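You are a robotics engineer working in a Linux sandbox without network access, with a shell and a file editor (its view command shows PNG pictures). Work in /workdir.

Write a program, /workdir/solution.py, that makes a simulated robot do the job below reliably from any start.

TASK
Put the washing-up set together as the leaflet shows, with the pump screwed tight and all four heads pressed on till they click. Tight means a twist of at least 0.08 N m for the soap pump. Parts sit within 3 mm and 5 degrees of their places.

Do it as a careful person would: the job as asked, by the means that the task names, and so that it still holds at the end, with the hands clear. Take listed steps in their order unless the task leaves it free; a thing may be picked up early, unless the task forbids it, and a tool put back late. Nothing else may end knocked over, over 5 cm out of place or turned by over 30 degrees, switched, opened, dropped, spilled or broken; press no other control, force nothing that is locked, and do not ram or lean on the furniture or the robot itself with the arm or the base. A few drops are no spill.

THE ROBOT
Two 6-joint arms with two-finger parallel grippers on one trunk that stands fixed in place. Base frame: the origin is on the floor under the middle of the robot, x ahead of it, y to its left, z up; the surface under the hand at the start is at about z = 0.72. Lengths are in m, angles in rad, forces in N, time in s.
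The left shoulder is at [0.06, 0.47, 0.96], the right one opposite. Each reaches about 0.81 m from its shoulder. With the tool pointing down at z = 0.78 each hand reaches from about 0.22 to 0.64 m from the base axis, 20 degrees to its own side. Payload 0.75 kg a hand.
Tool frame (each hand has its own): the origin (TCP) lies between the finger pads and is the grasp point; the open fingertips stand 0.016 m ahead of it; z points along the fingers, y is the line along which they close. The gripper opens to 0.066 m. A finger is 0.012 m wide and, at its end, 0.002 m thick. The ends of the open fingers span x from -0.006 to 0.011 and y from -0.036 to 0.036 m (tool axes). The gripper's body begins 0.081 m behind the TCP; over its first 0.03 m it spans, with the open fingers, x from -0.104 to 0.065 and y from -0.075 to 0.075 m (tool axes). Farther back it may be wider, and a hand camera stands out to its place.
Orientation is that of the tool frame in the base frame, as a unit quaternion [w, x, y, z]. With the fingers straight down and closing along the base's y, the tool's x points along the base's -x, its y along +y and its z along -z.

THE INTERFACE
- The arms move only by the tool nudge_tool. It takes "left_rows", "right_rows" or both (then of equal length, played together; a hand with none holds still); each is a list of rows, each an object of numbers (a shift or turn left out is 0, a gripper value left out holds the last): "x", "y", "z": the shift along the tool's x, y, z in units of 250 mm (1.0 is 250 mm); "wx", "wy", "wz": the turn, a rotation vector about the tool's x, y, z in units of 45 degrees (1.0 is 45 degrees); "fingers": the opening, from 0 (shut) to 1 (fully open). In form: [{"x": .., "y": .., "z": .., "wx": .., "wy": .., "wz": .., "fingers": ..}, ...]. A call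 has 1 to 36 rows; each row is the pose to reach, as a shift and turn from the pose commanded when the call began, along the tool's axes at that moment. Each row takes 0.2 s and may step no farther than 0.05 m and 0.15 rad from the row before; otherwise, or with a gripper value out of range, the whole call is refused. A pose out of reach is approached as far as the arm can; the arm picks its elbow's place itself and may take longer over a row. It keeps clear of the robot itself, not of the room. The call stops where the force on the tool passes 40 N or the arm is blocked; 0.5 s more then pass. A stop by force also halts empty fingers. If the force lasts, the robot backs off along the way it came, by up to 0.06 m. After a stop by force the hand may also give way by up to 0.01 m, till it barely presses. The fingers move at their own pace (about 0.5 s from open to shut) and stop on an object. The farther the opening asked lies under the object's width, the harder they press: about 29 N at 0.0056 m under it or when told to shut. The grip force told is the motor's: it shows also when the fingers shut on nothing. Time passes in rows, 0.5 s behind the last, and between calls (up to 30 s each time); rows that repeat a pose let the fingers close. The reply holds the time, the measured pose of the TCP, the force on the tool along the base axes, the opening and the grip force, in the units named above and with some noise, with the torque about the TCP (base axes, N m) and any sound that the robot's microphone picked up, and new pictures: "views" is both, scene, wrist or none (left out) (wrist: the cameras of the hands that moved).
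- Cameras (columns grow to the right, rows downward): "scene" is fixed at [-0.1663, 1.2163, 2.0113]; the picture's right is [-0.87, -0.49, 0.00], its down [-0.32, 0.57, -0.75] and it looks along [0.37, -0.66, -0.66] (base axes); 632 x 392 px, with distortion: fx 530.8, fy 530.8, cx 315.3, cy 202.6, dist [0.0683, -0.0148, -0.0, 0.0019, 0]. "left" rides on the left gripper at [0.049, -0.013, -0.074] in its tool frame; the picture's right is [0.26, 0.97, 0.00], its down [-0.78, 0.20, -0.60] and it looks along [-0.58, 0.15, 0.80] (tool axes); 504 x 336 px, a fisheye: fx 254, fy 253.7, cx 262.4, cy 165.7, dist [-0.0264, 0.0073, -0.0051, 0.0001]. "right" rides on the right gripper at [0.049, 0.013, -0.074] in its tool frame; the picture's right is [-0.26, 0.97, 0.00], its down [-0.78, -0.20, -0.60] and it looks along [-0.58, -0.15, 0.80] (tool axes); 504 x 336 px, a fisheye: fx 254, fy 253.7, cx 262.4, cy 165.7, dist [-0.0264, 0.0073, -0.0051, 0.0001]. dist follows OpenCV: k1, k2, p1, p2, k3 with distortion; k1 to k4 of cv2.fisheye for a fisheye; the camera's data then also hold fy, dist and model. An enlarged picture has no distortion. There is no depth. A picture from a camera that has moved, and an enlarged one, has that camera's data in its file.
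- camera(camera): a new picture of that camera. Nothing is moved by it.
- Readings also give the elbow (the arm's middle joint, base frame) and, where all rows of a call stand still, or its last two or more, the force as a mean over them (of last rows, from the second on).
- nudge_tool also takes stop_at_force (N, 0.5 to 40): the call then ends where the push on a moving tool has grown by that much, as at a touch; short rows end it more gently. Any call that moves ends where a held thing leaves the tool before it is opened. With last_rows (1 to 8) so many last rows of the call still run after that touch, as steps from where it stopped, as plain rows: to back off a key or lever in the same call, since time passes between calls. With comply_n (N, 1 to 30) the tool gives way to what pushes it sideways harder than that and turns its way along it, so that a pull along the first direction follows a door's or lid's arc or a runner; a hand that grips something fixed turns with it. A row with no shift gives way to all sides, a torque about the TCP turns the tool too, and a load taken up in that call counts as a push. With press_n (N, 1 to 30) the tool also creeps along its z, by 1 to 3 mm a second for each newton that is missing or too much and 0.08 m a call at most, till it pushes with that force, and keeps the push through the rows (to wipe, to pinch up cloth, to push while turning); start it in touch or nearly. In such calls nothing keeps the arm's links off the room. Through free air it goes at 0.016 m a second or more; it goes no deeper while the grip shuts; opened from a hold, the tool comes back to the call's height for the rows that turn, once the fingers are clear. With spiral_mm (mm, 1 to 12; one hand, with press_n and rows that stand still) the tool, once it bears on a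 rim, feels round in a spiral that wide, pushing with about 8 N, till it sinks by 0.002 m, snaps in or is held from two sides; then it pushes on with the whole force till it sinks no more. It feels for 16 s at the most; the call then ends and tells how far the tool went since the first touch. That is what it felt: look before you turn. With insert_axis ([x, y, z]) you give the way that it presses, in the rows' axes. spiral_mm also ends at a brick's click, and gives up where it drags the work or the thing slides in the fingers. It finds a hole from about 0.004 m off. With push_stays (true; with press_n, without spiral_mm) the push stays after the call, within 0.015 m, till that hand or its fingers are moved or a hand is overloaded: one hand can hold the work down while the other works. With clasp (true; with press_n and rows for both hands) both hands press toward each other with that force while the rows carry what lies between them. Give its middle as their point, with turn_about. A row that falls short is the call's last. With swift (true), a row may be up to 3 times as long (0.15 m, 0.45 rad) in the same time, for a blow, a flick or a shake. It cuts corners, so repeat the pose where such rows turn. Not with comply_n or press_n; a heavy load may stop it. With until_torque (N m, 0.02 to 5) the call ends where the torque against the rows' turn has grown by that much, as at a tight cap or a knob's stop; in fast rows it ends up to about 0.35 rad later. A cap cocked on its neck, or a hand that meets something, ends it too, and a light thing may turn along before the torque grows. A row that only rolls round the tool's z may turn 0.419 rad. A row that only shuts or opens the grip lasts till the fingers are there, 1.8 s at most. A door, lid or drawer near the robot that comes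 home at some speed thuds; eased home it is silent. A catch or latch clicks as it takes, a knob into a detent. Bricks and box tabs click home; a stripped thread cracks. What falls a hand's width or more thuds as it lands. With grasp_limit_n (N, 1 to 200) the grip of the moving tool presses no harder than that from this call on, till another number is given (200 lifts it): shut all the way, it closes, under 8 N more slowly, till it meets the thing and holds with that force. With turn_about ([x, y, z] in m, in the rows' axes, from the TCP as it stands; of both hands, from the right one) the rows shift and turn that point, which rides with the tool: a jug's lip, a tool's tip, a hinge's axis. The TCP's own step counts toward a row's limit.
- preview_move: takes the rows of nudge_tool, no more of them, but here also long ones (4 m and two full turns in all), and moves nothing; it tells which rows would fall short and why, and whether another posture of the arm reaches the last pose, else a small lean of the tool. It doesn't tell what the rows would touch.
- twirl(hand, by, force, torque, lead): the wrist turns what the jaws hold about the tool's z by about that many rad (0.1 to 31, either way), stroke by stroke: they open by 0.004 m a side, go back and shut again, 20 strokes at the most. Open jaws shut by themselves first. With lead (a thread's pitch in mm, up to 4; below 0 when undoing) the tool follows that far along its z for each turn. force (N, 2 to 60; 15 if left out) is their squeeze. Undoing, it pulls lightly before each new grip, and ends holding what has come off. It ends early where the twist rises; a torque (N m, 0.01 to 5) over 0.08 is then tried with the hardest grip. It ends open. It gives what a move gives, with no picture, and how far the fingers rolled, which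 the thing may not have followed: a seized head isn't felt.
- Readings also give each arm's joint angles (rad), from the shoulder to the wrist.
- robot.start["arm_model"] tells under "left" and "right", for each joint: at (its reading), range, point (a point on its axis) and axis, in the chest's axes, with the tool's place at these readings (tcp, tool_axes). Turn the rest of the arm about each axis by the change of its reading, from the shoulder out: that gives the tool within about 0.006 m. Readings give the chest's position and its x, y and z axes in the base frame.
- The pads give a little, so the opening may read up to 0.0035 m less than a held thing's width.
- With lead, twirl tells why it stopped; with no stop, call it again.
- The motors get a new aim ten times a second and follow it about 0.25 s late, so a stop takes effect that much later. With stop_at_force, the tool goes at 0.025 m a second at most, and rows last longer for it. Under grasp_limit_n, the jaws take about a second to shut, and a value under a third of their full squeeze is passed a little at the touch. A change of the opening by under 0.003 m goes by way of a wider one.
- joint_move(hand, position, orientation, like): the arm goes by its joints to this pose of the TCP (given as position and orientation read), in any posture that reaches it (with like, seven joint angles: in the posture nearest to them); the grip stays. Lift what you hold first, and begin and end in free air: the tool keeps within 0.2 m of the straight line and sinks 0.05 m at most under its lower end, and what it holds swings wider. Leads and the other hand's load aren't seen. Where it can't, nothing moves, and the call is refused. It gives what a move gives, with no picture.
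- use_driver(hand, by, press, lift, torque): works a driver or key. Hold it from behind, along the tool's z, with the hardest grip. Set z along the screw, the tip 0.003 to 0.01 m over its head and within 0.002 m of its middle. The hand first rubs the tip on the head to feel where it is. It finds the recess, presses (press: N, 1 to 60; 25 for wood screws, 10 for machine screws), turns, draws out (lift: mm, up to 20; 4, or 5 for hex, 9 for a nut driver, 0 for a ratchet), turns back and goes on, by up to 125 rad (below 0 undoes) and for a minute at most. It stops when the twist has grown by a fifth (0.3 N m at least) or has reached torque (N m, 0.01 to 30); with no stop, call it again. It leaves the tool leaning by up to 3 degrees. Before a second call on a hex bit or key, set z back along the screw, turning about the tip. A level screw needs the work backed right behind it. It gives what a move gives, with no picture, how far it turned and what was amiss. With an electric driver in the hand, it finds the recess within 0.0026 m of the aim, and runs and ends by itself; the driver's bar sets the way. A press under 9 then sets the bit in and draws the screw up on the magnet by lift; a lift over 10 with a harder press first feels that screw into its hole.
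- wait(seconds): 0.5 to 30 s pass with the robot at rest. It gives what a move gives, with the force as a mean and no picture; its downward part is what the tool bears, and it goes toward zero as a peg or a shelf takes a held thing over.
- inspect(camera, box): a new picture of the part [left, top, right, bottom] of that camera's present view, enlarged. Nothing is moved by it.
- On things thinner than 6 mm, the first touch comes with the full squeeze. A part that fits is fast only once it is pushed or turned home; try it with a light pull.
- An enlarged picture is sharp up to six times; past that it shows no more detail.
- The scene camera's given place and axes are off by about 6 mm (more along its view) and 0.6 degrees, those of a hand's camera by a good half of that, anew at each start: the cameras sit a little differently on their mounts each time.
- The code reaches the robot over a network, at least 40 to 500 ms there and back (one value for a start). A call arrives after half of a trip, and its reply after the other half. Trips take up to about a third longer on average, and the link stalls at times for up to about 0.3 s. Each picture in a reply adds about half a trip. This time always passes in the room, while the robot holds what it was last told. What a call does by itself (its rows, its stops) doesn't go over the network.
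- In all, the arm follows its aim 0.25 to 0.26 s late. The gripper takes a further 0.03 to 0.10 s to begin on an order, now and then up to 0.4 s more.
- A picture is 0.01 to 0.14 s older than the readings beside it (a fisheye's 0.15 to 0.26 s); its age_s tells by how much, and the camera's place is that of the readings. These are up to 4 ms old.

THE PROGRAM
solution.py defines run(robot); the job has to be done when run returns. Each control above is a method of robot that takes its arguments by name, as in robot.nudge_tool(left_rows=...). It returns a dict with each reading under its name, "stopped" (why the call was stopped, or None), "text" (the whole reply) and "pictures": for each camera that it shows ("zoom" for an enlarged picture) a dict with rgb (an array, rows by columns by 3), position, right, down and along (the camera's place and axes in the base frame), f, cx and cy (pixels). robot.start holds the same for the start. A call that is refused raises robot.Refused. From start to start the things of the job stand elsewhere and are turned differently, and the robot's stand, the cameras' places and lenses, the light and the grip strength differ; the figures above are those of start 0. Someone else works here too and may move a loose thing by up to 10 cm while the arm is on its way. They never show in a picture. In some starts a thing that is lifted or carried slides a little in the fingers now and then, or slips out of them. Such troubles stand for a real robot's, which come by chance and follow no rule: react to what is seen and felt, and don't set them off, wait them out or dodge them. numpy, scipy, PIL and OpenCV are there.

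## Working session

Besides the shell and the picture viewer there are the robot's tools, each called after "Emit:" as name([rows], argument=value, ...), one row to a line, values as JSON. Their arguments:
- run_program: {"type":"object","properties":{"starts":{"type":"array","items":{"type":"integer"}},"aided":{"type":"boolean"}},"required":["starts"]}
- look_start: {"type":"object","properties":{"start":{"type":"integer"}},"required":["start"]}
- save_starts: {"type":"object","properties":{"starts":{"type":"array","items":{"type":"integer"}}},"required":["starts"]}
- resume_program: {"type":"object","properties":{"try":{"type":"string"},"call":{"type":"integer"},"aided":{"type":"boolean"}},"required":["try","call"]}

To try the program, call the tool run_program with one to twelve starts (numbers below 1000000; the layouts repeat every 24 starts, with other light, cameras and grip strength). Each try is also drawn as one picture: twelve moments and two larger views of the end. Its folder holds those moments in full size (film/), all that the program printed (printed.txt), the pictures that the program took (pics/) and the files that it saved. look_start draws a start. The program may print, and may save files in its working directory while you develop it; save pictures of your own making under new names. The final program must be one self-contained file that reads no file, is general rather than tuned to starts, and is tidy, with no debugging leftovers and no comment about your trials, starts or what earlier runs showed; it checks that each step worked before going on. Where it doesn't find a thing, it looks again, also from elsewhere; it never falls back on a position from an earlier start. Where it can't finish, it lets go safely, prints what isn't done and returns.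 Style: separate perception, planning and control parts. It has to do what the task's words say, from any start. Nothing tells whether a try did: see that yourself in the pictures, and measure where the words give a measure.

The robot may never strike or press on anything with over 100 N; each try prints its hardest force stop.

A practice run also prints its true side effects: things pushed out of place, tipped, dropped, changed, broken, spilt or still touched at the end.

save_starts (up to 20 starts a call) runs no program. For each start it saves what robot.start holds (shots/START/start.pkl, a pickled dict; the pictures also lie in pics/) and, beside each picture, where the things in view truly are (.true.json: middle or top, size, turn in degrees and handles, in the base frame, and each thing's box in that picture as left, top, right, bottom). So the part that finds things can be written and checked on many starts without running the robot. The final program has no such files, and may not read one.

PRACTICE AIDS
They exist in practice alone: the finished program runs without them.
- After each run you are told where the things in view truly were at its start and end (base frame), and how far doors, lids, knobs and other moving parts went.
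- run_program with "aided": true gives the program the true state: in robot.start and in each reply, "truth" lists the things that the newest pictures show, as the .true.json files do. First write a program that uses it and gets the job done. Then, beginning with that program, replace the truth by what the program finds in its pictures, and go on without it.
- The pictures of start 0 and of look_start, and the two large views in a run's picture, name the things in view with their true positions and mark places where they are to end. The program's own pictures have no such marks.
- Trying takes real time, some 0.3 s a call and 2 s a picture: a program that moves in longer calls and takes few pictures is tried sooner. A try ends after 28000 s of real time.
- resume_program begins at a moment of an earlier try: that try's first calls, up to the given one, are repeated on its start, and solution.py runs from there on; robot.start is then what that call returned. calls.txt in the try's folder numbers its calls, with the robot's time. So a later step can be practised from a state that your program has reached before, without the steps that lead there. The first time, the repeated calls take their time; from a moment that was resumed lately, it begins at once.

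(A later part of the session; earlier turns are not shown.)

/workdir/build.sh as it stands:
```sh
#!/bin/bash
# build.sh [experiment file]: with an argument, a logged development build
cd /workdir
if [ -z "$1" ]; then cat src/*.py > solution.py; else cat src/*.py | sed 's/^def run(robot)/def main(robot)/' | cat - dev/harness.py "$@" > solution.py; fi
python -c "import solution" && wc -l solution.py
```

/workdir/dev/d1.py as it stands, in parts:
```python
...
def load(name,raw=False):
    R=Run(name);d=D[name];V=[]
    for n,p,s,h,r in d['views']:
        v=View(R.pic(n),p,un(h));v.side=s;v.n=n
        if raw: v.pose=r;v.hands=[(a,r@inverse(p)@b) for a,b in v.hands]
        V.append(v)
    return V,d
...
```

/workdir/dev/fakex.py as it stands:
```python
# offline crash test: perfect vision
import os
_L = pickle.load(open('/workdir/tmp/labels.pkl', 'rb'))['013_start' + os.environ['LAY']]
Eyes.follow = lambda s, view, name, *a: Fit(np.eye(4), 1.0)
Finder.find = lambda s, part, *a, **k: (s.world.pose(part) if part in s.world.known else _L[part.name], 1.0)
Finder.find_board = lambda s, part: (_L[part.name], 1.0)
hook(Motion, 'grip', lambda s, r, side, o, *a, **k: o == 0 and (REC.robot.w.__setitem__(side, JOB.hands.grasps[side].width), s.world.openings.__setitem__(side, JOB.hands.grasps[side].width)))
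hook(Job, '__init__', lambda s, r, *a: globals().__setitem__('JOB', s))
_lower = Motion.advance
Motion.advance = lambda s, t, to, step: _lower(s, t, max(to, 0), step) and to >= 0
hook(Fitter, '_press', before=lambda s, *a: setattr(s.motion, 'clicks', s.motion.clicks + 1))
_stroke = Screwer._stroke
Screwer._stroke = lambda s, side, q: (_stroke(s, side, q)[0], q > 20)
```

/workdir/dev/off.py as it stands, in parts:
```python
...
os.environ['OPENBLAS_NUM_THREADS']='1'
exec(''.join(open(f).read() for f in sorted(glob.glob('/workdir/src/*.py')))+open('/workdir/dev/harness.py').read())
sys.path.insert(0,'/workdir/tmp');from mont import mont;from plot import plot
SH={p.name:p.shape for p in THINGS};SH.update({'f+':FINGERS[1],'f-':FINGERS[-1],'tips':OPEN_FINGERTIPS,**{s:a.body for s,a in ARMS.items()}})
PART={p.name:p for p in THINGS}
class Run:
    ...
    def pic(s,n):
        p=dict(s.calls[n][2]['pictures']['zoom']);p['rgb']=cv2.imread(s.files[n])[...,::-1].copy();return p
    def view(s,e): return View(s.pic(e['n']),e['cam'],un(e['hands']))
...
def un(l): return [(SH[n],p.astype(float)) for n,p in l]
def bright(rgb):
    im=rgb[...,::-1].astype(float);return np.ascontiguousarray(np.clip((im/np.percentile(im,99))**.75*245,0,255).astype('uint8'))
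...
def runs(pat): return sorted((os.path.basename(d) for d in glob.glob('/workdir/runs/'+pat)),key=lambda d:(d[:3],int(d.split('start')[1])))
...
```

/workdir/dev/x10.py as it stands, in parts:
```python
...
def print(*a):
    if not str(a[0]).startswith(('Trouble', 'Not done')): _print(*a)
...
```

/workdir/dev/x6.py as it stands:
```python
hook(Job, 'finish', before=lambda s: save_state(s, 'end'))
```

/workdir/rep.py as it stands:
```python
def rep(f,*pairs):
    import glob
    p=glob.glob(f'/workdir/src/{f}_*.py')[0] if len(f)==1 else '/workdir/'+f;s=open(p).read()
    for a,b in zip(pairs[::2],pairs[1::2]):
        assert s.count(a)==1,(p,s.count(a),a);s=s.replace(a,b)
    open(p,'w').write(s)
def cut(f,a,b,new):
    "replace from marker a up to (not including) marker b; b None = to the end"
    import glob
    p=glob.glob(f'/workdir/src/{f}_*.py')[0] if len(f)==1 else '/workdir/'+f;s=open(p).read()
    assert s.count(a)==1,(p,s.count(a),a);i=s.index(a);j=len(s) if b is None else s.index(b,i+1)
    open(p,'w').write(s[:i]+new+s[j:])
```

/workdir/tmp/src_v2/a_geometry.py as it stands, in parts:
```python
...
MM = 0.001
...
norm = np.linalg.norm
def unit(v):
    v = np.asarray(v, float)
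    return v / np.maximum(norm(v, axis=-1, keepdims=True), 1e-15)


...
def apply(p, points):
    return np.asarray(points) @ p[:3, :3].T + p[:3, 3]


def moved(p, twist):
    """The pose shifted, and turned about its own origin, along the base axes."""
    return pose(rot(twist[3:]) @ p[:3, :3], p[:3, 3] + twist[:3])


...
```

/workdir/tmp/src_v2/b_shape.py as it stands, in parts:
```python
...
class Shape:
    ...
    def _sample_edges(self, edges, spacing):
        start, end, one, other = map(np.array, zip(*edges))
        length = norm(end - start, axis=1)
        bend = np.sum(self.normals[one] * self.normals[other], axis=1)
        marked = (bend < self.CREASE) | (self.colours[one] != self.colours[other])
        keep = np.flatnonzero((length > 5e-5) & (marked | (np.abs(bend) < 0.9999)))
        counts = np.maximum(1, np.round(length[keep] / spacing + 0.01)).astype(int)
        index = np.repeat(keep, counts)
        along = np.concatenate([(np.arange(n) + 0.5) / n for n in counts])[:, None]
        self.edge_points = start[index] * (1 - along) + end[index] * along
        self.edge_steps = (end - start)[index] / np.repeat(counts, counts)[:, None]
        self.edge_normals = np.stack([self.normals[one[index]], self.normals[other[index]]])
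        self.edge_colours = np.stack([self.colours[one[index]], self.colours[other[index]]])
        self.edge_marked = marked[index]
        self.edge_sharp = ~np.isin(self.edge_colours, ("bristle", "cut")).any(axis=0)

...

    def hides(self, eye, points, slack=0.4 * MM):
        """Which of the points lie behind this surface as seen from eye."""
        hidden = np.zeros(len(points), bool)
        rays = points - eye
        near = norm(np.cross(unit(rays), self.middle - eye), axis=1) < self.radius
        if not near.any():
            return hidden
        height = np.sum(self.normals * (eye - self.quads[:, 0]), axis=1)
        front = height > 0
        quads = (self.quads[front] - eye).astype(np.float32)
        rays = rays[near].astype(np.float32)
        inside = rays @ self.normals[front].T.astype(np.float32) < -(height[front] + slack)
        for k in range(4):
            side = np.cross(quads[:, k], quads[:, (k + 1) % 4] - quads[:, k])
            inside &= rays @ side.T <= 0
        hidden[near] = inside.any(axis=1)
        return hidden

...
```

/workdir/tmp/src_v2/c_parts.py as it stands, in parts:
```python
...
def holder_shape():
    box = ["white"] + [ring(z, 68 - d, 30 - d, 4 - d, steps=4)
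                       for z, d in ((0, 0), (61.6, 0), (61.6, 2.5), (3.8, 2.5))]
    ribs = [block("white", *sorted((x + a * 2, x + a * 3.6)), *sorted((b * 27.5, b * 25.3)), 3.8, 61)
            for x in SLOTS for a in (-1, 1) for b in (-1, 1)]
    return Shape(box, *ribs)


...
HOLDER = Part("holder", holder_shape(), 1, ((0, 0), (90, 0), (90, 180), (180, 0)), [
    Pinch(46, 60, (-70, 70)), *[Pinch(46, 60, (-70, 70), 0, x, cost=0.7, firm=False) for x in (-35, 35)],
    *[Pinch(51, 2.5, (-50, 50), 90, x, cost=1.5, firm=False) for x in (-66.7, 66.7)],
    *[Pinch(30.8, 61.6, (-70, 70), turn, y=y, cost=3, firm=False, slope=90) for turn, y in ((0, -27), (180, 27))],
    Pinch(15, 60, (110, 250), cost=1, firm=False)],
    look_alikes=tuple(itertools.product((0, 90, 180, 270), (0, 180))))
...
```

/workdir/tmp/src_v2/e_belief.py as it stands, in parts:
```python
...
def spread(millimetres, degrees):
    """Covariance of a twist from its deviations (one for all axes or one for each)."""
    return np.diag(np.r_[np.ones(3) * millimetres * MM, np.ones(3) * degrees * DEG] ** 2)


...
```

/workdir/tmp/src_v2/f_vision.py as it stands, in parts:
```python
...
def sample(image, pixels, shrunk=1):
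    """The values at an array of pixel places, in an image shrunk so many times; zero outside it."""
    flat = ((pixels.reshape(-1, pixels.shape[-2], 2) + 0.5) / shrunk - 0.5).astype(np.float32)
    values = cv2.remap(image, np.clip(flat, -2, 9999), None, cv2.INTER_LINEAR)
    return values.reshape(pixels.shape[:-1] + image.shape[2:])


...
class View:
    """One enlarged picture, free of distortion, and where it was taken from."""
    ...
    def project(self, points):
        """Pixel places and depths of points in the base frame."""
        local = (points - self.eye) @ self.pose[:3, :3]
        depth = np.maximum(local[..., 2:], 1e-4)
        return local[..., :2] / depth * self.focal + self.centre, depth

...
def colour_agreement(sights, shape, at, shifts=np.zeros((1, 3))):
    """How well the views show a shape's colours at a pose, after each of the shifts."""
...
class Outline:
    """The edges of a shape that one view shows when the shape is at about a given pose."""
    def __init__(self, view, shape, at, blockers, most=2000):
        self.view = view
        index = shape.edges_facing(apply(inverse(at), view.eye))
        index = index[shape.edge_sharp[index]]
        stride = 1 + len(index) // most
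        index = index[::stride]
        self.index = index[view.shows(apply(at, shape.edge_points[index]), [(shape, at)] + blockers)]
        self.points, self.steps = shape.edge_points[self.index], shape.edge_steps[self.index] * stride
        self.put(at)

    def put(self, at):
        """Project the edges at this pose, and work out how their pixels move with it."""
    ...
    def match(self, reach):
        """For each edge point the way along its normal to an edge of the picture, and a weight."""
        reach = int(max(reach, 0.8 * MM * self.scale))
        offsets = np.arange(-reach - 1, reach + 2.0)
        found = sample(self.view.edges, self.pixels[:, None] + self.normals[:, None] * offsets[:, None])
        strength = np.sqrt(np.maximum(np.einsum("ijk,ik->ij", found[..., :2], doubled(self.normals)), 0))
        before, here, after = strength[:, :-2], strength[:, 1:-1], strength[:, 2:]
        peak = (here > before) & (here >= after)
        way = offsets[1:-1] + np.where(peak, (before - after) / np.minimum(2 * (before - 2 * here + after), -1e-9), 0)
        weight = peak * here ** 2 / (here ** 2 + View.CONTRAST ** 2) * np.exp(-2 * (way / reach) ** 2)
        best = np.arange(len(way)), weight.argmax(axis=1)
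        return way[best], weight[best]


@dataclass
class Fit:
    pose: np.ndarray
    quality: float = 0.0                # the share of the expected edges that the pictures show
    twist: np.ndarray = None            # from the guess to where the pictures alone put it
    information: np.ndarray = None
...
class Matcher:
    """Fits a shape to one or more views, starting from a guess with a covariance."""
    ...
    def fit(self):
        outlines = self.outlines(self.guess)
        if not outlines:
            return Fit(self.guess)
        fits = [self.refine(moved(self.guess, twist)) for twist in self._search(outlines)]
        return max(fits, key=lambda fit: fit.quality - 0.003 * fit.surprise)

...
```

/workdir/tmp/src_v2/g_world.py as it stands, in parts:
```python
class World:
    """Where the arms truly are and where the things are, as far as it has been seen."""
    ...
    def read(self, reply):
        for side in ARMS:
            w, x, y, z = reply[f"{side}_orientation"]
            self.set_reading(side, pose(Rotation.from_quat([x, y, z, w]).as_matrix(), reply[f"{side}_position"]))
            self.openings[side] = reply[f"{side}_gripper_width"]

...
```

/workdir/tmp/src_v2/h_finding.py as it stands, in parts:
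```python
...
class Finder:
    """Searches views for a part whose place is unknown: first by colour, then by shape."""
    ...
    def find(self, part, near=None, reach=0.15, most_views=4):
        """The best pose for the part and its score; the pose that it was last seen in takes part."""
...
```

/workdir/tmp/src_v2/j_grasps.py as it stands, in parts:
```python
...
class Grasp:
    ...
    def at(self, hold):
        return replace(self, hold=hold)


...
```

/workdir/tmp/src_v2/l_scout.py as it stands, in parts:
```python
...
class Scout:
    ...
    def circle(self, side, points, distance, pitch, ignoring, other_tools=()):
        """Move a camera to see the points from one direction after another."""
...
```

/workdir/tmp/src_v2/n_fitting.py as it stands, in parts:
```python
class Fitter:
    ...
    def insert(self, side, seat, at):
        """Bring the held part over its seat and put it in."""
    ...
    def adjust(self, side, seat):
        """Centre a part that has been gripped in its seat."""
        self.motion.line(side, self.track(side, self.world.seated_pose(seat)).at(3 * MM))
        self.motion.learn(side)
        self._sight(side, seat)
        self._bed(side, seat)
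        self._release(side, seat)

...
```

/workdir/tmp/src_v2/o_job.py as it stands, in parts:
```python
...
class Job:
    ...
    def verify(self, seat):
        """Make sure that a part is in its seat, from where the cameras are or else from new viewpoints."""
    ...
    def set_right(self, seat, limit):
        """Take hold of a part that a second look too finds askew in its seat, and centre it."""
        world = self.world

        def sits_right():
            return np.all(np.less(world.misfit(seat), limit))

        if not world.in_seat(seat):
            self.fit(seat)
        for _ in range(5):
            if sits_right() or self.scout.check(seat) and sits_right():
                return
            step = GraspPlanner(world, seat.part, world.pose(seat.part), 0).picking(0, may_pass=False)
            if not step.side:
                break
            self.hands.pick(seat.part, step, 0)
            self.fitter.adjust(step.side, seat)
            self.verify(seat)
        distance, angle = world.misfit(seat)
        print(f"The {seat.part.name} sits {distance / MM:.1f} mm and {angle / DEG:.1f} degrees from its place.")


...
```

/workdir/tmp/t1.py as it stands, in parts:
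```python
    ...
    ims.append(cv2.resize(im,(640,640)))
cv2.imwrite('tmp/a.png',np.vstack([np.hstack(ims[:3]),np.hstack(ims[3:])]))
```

```bash
cd /workdir && cat > tmp/e1.py <<'E'
import sys;sys.path.insert(0,'/workdir');sys.path.insert(0,'/workdir/dev');sys.path.insert(0,'/workdir/tmp')
from rep import *
rep('b','''        self.edge_marked = marked[index]
''','''        self.edge_sides = self.quads.mean(axis=1)[[one[index], other[index]]]
        self.edge_marked = marked[index]
''','''    def hides(self, eye, points''','''    def bright_sides(self, index, up):
        """For edge points the direction into a white face that looks up at the light; zero where there is none."""
        lit = (self.edge_colours[:, index] == "white") & (self.edge_normals[:, index] @ up > 0.99)
        return np.sum(unit(self.edge_sides[:, index] - self.edge_points[index]) * lit[..., None], axis=0)

    def hides(self, eye, points''')
rep('f','''        self.points, self.steps = shape.edge_points[self.index], shape.edge_steps[self.index] * stride
''','''        self.points, self.steps = shape.edge_points[self.index], shape.edge_steps[self.index] * stride
        self.bright_sides = shape.bright_sides(self.index, at[2, :3]) @ at[:3, :3].T
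''','''        found = sample(self.view.edges, self.pixels[:, None] + self.normals[:, None] * offsets[:, None])
        strength''','''        across = self.pixels[:, None] + self.normals[:, None] * offsets[:, None]
        found = sample(self.view.edges, across)
        strength''','''        peak = (here > before) & (here >= after)
''','''        peak = (here > before) & (here >= after) & self._right_way_round(across)
''','''        return way[best], weight[best]
''','''        return way[best], weight[best]

    def _right_way_round(self, across):
        """Where the picture brightens toward an edge's bright side; this tells the two edges of a rim apart."""
        side = np.einsum("ij,ijk,ik->i", self.normals, self.flow[..., :3], self.bright_sides)
        light = sample(self.view.rgb, across).sum(axis=2, dtype=float)
        return (light[:, 2:] - light[:, :-2]) * side[:, None] >= 0
''')
E
python tmp/e1.py; cat > tmp/t4.py <<'E'
exec(open('/workdir/dev/off.py').read())
def make(pol,dull):
    sh=holder_shape();P=sh.edge_points/MM
    if dull: sh.edge_marked&=~(((np.abs(P[:,0])>66)|(np.abs(P[:,1])>28))&(P[:,2]>61.5))
    if not pol: sh.edge_colours[:]='grey'
    return sh
V={'A':make(0,0),'P':make(1,0),'Q':make(1,1)}
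rng=np.random.default_rng(0);out=[]
k=int(sys.argv[1])
for rn in (runs('050_*')+runs('053_*'))[k::2]:
    R=Run(rn)
    F=[e for e in R.fits if e['name']=='holder' and any(b[0]=='divider 2' and norm(b[1][:2,3]-e['pose'][:2,3])<.04 and abs(b[1][2,3]-e['pose'][2,3])<.006 for b in e['blockers'])]
    for e in F[-30:]:
        v=R.view(e);o=Outline(v,HOLDER.shape,e['pose'],un(e['blockers']))
        if o.lengths.sum()<100: continue
        ref=v.project(apply(e['pose'],o.points))[0];row={}
        G=[e['guess'],moved(e['guess'],rng.normal(size=6)*[1e-3,1e-3,1e-3,.005,.005,.005])]
        for nm,sh in V.items():
            fs=[Matcher([v],sh,g,e['cov']+spread(1.5,.5),un(e['blockers'])).fit() for g in G]+[Matcher([v],sh,G[0],e['cov'],un(e['blockers'])).fit()]
            row[nm]=[((v.project(apply(f.pose,o.points))[0]-ref).mean(0)/o.scale/MM,f.quality,f.pose) for f in fs]
        out.append((rn,e['n'],row))
pickle.dump(out,open(f'tmp/t4_{k}.pkl','wb'))
E
time (python tmp/t4.py 0 & python tmp/t4.py 1; wait); cat > tmp/t5.py <<'E'
import pickle,numpy as np
from numpy.linalg import norm
O=pickle.load(open('tmp/t4_0.pkl','rb'))+pickle.load(open('tmp/t4_1.pkl','rb'))
for k in O[0][2]:
    print(k,len(O),'vs log',[int(sum(norm(r[2][k][i][0])>1 for r in O)) for i in range(3)],'self',sum(norm(r[2][k][0][0]-r[2][k][1][0])>1 for r in O),'q',[np.percentile([r[2][k][i][1] for r in O],[1,5,50]).round(2) for i in (0,2)])
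for rn,n,r in O:
    if max(norm(r[k][0][0]) for k in 'PQ')>1.3: print(rn,n,' '.join(f'{k} {norm(v[0][0]):.1f} q{v[0][1]:.2f}/{v[2][1]:.2f}' for k,v in r.items()))
E
python tmp/t5.py | head -70
```

```text
A 690 vs log [63, 75, 17] self 60 q [array([0.53, 0.58, 0.69]), array([0.47, 0.55, 0.68])]
P 690 vs log [50, 57, 42] self 8 q [array([0.53, 0.56, 0.67]), array([0.4 , 0.53, 0.65])]
Q 690 vs log [50, 61, 45] self 8 q [array([0.56, 0.63, 0.77]), array([0.51, 0.6 , 0.75])]
050_start44 617 A 0.7 q0.75/0.73 P 0.5 q0.64/0.63 Q 1.4 q0.81/0.77
050_start44 694 A 1.7 q0.59/0.59 P 1.8 q0.56/0.56 Q 1.7 q0.82/0.82
050_start46 693 A 0.1 q0.68/0.54 P 1.6 q0.54/0.52 Q 1.7 q0.82/0.81
050_start46 703 A 2.7 q0.62/0.56 P 2.7 q0.61/0.57 Q 2.7 q0.66/0.62
050_start46 704 A 0.0 q0.66/0.57 P 1.7 q0.53/0.44 Q 1.8 q0.84/0.60
050_start68 469 A 1.8 q0.59/0.56 P 1.4 q0.61/0.57 Q 1.4 q0.75/0.70
050_start70 623 A 1.5 q0.70/0.66 P 1.8 q0.63/0.62 Q 1.8 q0.63/0.62
050_start98 710 A 0.0 q0.64/0.64 P 2.1 q0.56/0.52 Q 2.1 q0.79/0.73
050_start98 997 A 0.5 q0.64/0.58 P 1.9 q0.60/0.58 Q 1.9 q0.80/0.77
053_start100 814 A 1.5 q0.72/0.69 P 1.5 q0.71/0.65 Q 1.5 q0.82/0.74
053_start100 1100 A 1.3 q0.62/0.13 P 1.3 q0.62/0.10 Q 1.3 q0.85/0.20
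053_start102 1014 A 0.3 q0.58/0.58 P 1.7 q0.56/0.54 Q 1.8 q0.63/0.61
053_start104 695 A 0.1 q0.68/0.66 P 2.2 q0.63/0.63 Q 2.2 q0.82/0.82
053_start108 757 A 0.2 q0.65/0.54 P 1.4 q0.59/0.58 Q 1.5 q0.73/0.71
053_start108 759 A 0.1 q0.68/0.66 P 1.9 q0.62/0.58 Q 1.8 q0.83/0.78
053_start108 1023 A 0.7 q0.55/0.53 P 2.5 q0.61/0.30 Q 2.5 q0.74/0.64
050_start69 738 A 1.6 q0.61/0.61 P 1.5 q0.62/0.60 Q 1.5 q0.76/0.75
050_start69 741 A 2.2 q0.59/0.56 P 2.2 q0.55/0.52 Q 2.2 q0.68/0.64
050_start69 754 A 2.0 q0.61/0.50 P 1.4 q0.55/0.22 Q 1.3 q0.85/0.61
050_start71 842 A 0.3 q0.55/0.45 P 1.5 q0.56/0.55 Q 1.4 q0.78/0.77
050_start71 844 A 1.4 q0.50/0.63 P 1.6 q0.53/0.49 Q 1.6 q0.75/0.71
050_start71 1139 A 0.3 q0.63/0.66 P 1.8 q0.66/0.61 Q 1.8 q0.86/0.83
050_start71 1150 A 0.6 q0.62/0.60 P 1.0 q0.64/0.60 Q 1.4 q0.76/0.71
050_start99 680 A 0.6 q0.71/0.71 P 2.2 q0.68/0.67 Q 2.3 q0.73/0.72
050_start99 710 A 1.6 q0.62/0.63 P 1.8 q0.61/0.54 Q 1.6 q0.77/0.70
053_start101 1055 A 3.2 q0.58/0.60 P 3.1 q0.57/0.55 Q 2.0 q0.78/0.77
053_start107 1028 A 0.9 q0.66/0.59 P 1.4 q0.65/0.62 Q 1.3 q0.68/0.64
053_start107 1032 A 0.7 q0.66/0.37 P 1.3 q0.49/0.39 Q 1.3 q0.77/0.60
053_start109 674 A 1.6 q0.73/0.72 P 1.6 q0.71/0.68 Q 1.7 q0.69/0.69
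053_start109 706 A 0.6 q0.66/0.61 P 2.0 q0.56/0.56 Q 2.0 q0.74/0.74
053_start109 984 A 0.1 q0.65/0.54 P 1.8 q0.51/0.50 Q 1.7 q0.73/0.71
053_start109 986 A 2.0 q0.65/0.61 P 2.0 q0.55/0.55 Q 2.1 q0.62/0.64
053_start111 807 A 1.6 q0.67/0.64 P 1.6 q0.65/0.61 Q 1.6 q0.83/0.75
053_start111 1072 A 1.5 q0.66/0.64 P 1.6 q0.64/0.60 Q 1.6 q0.82/0.75
real	3m8.402s
user	5m47.165s
sys	0m4.581s
```

```bash
cd /workdir && grep -n "clarity" src/c_parts.py; cat > tmp/t6.py <<'E'
exec(open('/workdir/dev/off.py').read())
O=pickle.load(open('tmp/t4_0.pkl','rb'))+pickle.load(open('tmp/t4_1.pkl','rb'))
D={(a,b):c for a,b,c in O}
ims=[]
for rn,n in [('053_start100',1103),('053_start100',1107),('053_start104',695),('050_start71',1139)]:
    R=Run(rn);e=[e for e in R.fits if e['n']==n and e['name']=='holder'][0];r=D[rn,n]
    print(n,{k:[(norm(x[0]).round(1),round(x[1],2)) for x in v] for k,v in r.items()}.__repr__().replace('np.float64',''))
    for P in (e['pose'],r['Q'][0][2]):
        v=R.view(e);im=cv2.resize(bright(v.rgb),None,fx=1,fy=1,interpolation=cv2.INTER_CUBIC)
        o=Outline(v,HOLDER.shape,P,un(e['blockers']));d,w=o.match(3)
        for p,ww in list(zip(o.pixels,w)): cv2.circle(im,tuple((p*16).round().astype(int)),12,(0,0,255) if ww<.3 else (255,0,0),-1,cv2.LINE_AA,4)
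        ims.append(cv2.resize(im,(490,490)))
cv2.imwrite('tmp/a.png',np.vstack([np.hstack(ims[::2]),np.hstack(ims[1::2])]))
E
python tmp/t6.py
```

```text
107:    clarity: float = 0.4            # the least share of its edges that a picture of it shows
168:                ((0, 0), (90, 90), (90, 0)), pinches, clarity=0.6, reversible=True)
174:                [*pinches, Pinch(10, 24, (90, 180), cost=0.2)], clarity=0.5)
187:    Pinch(28, 52.8, (50, 130), 90, y=5.5, cost=1, firm=False, sink=6)], clarity=0.5) for n in (1, 2)]
190:    clarity=0.48, look_alikes=((0, 0), (180, 0, 44)))
200:    Pinch(86, 18, (0, 120)), Pinch(55, 18, (0, 180), cost=0.2)], clarity=0.55) for colour in SOCKETS}
1103 {'A': [((0.7), (0.61)), ((0.4), (0.68)), ((0.5), (0.48))], 'P': [((0.8), (0.61)), ((0.5), (0.67)), ((0.6), (0.47))], 'Q': [((0.5), (0.74)), ((0.4), (0.75)), ((1.1), (0.63))]}
1107 {'A': [((0.5), (0.61)), ((0.4), (0.61)), ((0.0), (0.59))], 'P': [((0.5), (0.58)), ((0.5), (0.59)), ((0.1), (0.56))], 'Q': [((0.5), (0.58)), ((0.5), (0.59)), ((0.1), (0.56))]}
695 {'A': [((0.1), (0.68)), ((2.2), (0.64)), ((0.0), (0.66))], 'P': [((2.2), (0.63)), ((2.2), (0.63)), ((2.2), (0.63))], 'Q': [((2.2), (0.82)), ((2.2), (0.82)), ((2.1), (0.82))]}
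1139 {'A': [((0.3), (0.63)), ((0.1), (0.67)), ((0.0), (0.66))], 'P': [((1.8), (0.66)), ((1.8), (0.65)), ((1.9), (0.61))], 'Q': [((1.8), (0.86)), ((1.8), (0.86)), ((1.8), (0.83))]}
```

View /workdir/tmp/a.png

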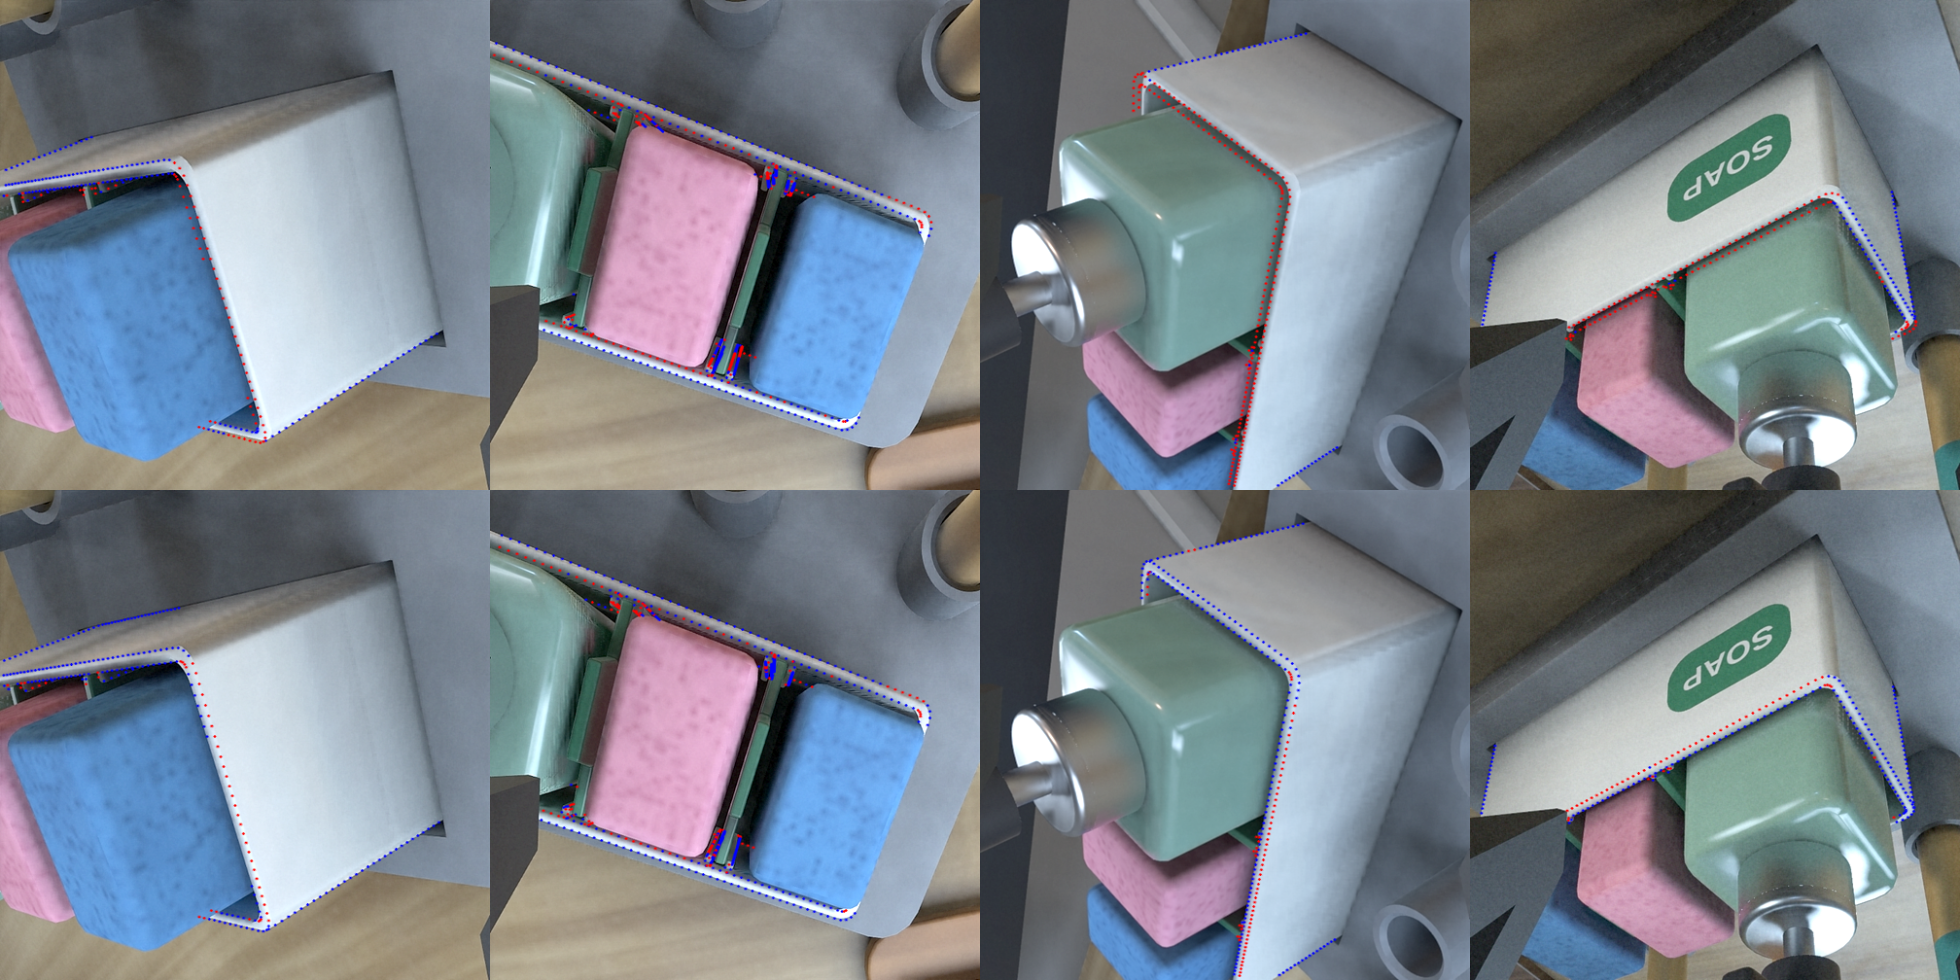

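```bash
cd /workdir && cat > tmp/t7.py <<'E'
exec(open('/workdir/dev/off.py').read())
def make(pol,dull):
    sh=holder_shape();P=sh.edge_points/MM
    if dull==1: sh.edge_marked&=~(((np.abs(P[:,0])>66)|(np.abs(P[:,1])>28))&(P[:,2]>61.5))
    if dull==2: sh.edge_marked[:]=False
    if not pol: sh.edge_colours[:]='grey'
    return sh
V={'A':make(0,0),'P':make(1,0),'Q':make(1,1),'R':make(1,2)}
def fol(view,shape,guess,doubt,blockers,jump,clarity=.5):
    taken=0;fit = Matcher([view], shape, guess, doubt, blockers).fit()
    for times, unless in ((1, 0.9), (9, clarity + 0.15)):
        if fit.quality < unless:
            other = Matcher([view], shape, guess, doubt + times * jump, blockers).fit()
            colours = [colour_agreement([(view, blockers)], shape, found.pose)[0] for found in (fit, other)]
            flattery = np.interp(other.length / shape.radius, (1, 4), (0.25, 0.08))
            if other.quality > fit.quality + flattery and colours[1] > 0.85 * colours[0]: fit, taken = other, times
    return fit,taken
out=[];k=int(sys.argv[1])
for rn in (runs('050_*')+runs('053_*'))[k::2]:
    R=Run(rn)
    F=[e for e in R.fits if e['name']=='holder']
    for i,e in enumerate(F):
        if i>14 and i%3 and e['n'] not in (1098,1100,1103): continue
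        v=R.view(e);o=Outline(v,HOLDER.shape,e['pose'],un(e['blockers']))
        if o.lengths.sum()<100: continue
        ref=v.project(apply(e['pose'],o.points))[0];row={}
        for nm,sh in V.items():
            f,t=fol(v,sh,e['guess'],e['cov'],un(e['blockers']),spread(2,3))
            row[nm]=((v.project(apply(f.pose,o.points))[0]-ref).mean(0)/o.scale/MM,f.quality,f.pose,t,f.surprise)
        out.append((rn,e['n'],row,i<=14))
pickle.dump(out,open(f'tmp/t7_{k}.pkl','wb'))
E
time (python tmp/t7.py 0 & python tmp/t7.py 1; wait); cat > tmp/t8.py <<'E'
import pickle,numpy as np
from numpy.linalg import norm
O0=pickle.load(open('tmp/t7_0.pkl','rb'))+pickle.load(open('tmp/t7_1.pkl','rb'))
for early in (1,0):
  O=[r for r in O0 if r[3]==early]
  for k in O[0][2]:
    print(early,k,len(O),'vs log',int(sum(norm(r[2][k][0])>1 for r in O)),'vs Q',int(sum(norm(r[2][k][0]-r[2]['Q'][0])>.7 for r in O)),'jumps',[sum(r[2][k][3]==t for r in O) for t in (1,9)],'q',np.percentile([r[2][k][1] for r in O],[0,1,5,50]).round(2),'sur',np.percentile([r[2][k][4] for r in O],[50,90,97]).round(1))
for r in O0:
    if r[1] in (1098,1100,1103) and '100' in r[0]: print(r[1],[(k,round(float(v[1]),2),v[3]) for k,v in r[2].items()])
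E
python tmp/t8.py; ls dev
```

```text
1 A 353 vs log 0 vs Q 9 jumps [9, 1] q [0.16 0.46 0.56 0.68] sur [ 1.2  6.  10.8]
1 P 353 vs log 2 vs Q 1 jumps [9, 1] q [0.08 0.42 0.51 0.65] sur [ 1.2  6.3 10.8]
1 Q 353 vs log 3 vs Q 0 jumps [8, 2] q [0.08 0.42 0.51 0.66] sur [ 1.3  6.4 11.3]
1 R 353 vs log 14 vs Q 21 jumps [11, 1] q [0.06 0.51 0.65 0.75] sur [ 1.5  7.3 11.8]
0 A 435 vs log 0 vs Q 29 jumps [13, 5] q [0.5  0.53 0.57 0.68] sur [ 1.8  6.2 10.6]
0 P 435 vs log 19 vs Q 6 jumps [13, 1] q [0.1  0.5  0.54 0.65] sur [ 1.8  6.1 11.7]
0 Q 435 vs log 20 vs Q 0 jumps [14, 3] q [0.2  0.52 0.6  0.73] sur [ 2.1  7.  13.1]
0 R 435 vs log 20 vs Q 8 jumps [15, 0] q [0.22 0.63 0.69 0.79] sur [ 2.6  8.3 17.6]
1098 [('A', 0.69, 9), ('P', 0.5, 0), ('Q', 0.7, 0), ('R', 0.74, 0)]
1100 [('A', 0.61, 9), ('P', 0.1, 0), ('Q', 0.2, 0), ('R', 0.22, 0)]
1103 [('A', 0.7, 1), ('P', 0.68, 1), ('Q', 0.8, 9), ('R', 0.69, 0)]
c1.py
c2.py
c3.py
d0.py
d1.py
d2.py
d3.py
d4.py
d5.py
d6.py
d7.py
e1.py
e2.py
e3.py
e4.py
e5.py
e6.py
f1.py
f2.py
fake.py
fakex.py
fitdim.py
g1.py
g2.py
g3.py
g4.py
g5.py
g6.py
g7.py
g8.py
h1.py
h2.py
h3.py
h4.py
h5.py
h6.py
h7.py
h8.py
h9.py
harness.py
hooks.py
i1.py
i2.py
i3.py
i4.py
j1.py
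k1.py
k10.py
k2.py
k3.py
k4.py
k5.py
k6.py
k7.py
k8.py
k9.py
lib0.py
m1.py
m2.py
m3.py
m4.py
m5.py
m6.py
m7.py
m8.py
m9.py
n1.py
n2.py
off.py
p1.py
p2.py
q1.py
q2.py
q3.py
q4.py
r1.py
r2.py
s1.py
sc.py
sc2.py
sc3.py
sc4.py
tm.py
x0.py
x1.py
x10.py
x11.py
x12.py
x2.py
x3.py
x4.py
x5.py
x6.py
x7.py
x8.py
x9.py
real	4m3.969s
user	7m35.961s
sys	0m5.660s
```

```bash
cd /workdir && grep -n "clarity\|LIKELY\|POSSIBLE\|FAINT" src/h_finding.py src/l_scout.py src/m_hands.py src/n_fitting.py; grep -n '"white"' src/*.py | cut -c1-140; sed -i '174s/clarity=0.5)/clarity=0.45)/' src/c_parts.py; cat > tmp/t9.py <<'E'
exec(open('/workdir/dev/off.py').read())
k=int(sys.argv[1])
for rn in (runs('050_*')+runs('053_*'))[k::2]:
    R=Run(rn);o=[]
    for e in R.L:
        if e[0]=='find' and e[2]=='holder':
            w=World(R.calls[0][2])
            for nm,P in e[5]: w.put(PART[nm],P.astype(float),spread(1,1))
            V=[View(R.pic(n),P,un(h)) for n,P,h in e[4]]
            near=None if len(V)>2 or e[3][0] is None else apply(e[3][0],HOLDER.mark)
            at,s=Finder(w,V).find(HOLDER,near,40*MM) if near is not None else Finder(w,V).find(HOLDER)
            o.append(f"{len(V)}v {e[3][1]:.2f}>{s:.2f} {norm(at[:3,3]-e[3][0][:3,3])/MM:.1f}")
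    print(rn,' | '.join(o))
E
time (python tmp/t9.py 0 & python tmp/t9.py 1; wait)
```

```text
src/h_finding.py:21:    SURE, LIKELY, POSSIBLE, FAINT = 0.55, 0.42, 0.28, 0.16
src/h_finding.py:40:            if best[1] > (self.SURE if count < self.SPOTS else self.LIKELY):
src/h_finding.py:42:        if part.look_alikes and best[1] > self.FAINT:
src/l_scout.py:21:        if score < Finder.LIKELY:
src/l_scout.py:34:            if score > Finder.POSSIBLE:
src/l_scout.py:36:            if score < Finder.LIKELY:
src/l_scout.py:121:            if score > Finder.LIKELY:
src/l_scout.py:123:            elif score > Finder.FAINT:
src/l_scout.py:130:            if best[1] < Finder.LIKELY:
src/l_scout.py:140:        if score < Finder.POSSIBLE:
src/l_scout.py:147:        return eyes.track(views[-1], part) + score > part.clarity + 0.45
src/b_shape.py:102:        lit = (self.edge_colours[:, index] == "white") & (self.edge_normals[:, index] @ up > 0.99)
src/c_parts.py:16:    "white": ((0.02, -0.04, 0.1, -4.0), (0.11, 0.04, 0.32, 0.8)),
src/c_parts.py:48:    box = ["white"] + [ring(z, 68 - d, 30 - d, 4 - d, steps=4)
src/c_parts.py:50:    ribs = [block("white", *sorted((x + a * 2, x + a * 3.6)), *sorted((b * 27.5, b * 25.3)), 3.8, 61)
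050_start44 22v 0.63>0.63 0.0 | 2v 0.54>0.54 0.0 | 4v 0.58>0.58 0.0 | 2v 0.54>0.54 0.0
050_start46 22v 0.50>0.49 0.9 | 2v 0.44>0.44 0.9 | 2v 0.40>0.40 0.0
050_start68 22v 0.58>0.58 0.0 | 2v 0.51>0.51 0.0
050_start70 22v 0.50>0.47 1.0 | 2v 0.48>0.48 0.8 | 4v 0.52>0.50 0.3 | 2v 0.54>0.53 0.1
050_start96 22v 0.53>0.51 0.5 | 2v 0.50>0.49 0.0
050_start98 22v 0.56>0.53 1.3 | 2v 0.47>0.47 0.8
053_start100 22v 0.57>0.56 0.7 | 2v 0.51>0.51 0.3 | 2v 0.53>0.52 0.0
053_start102 22v 0.57>0.56 1.0 | 2v 0.52>0.51 0.3
053_start104 22v 0.55>0.52 1.1 | 2v 0.51>0.51 0.0
053_start106 22v 0.57>0.56 0.3 | 2v 0.54>0.53 0.0 | 2v 0.53>0.52 0.2
053_start108 22v 0.57>0.56 0.5 | 2v 0.50>0.50 0.1 | 2v 0.46>0.45 0.3
053_start110 22v 0.53>0.50 0.8 | 2v 0.53>0.52 0.0 | 2v 0.43>0.43 0.1
050_start45 22v 0.60>0.60 0.0 | 2v 0.51>0.51 0.0 | 2v 0.51>0.51 0.0 | 2v 0.51>0.51 0.0 | 2v 0.51>0.51 0.0 | 2v 0.51>0.51 0.0 | 2v 0.50>0.50 0.0 | 2v 0.51>0.51 0.0 | 2v 0.51>0.51 0.0
050_start47 22v 0.56>0.55 0.6 | 2v 0.51>0.51 0.1 | 2v 0.52>0.51 0.1 | 2v 0.47>0.45 0.1
050_start69 22v 0.57>0.57 0.0 | 2v 0.49>0.49 0.0
050_start71 22v 0.59>0.57 0.9 | 2v 0.54>0.53 0.0 | 2v 0.52>0.51 0.1
050_start97 22v 0.49>0.48 0.2 | 2v 0.40>0.40 0.0 | 2v 0.41>0.40 0.3 | 2v 0.45>0.45 0.5
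050_start99 22v 0.42>0.41 1.3 | 2v 0.40>0.39 0.7
053_start101 22v 0.59>0.57 0.2 | 2v 0.52>0.51 0.1
053_start103 22v 0.54>0.52 0.5 | 2v 0.51>0.50 0.0
053_start105 22v 0.53>0.52 1.5 | 2v 0.48>0.47 0.8 | 2v 0.49>0.49 0.0
053_start107 22v 0.57>0.55 0.8 | 2v 0.52>0.51 0.1 | 2v 0.56>0.55 0.0
053_start109 22v 0.57>0.57 0.0 | 2v 0.47>0.47 0.0 | 2v 0.50>0.49 0.0
053_start111 22v 0.59>0.58 0.4 | 2v 0.54>0.54 0.5 | 2v 0.52>0.52 0.0
real	4m7.781s
user	7m0.262s
sys	0m1.111s
```

```bash
cd /workdir && cat > tmp/e2.py <<'E'
import sys;sys.path.insert(0,'/workdir');sys.path.insert(0,'/workdir/dev');sys.path.insert(0,'/workdir/tmp')
from rep import *
rep('o','''            self.fitter.adjust(step.side, seat)
            self.verify(seat)
''','''            self.fitter.adjust(step.side, seat)
            self.verify(seat)
            limit = self.CENTRED if seat.roomy else self.NEAR
''')
E
python tmp/e2.py; awk 'length>120' src/*.py; export LAY=10; ./build.sh dev/hooks.py dev/fakex.py dev/x6.py && python dev/fake.py $LAY 2>&1 | tail -5 | cut -c1-200; ./build.sh dev/hooks.py dev/x6.py
```

```text
3207 solution.py
The holder sits 2.9 mm and 0.0 degrees from its place.
The blue block sits 2.3 mm and 0.2 degrees from its place.
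The washing-up set is put together.
calls 1406 real 113 in calls 0 cpu 155 MB 203
3194 solution.py
```

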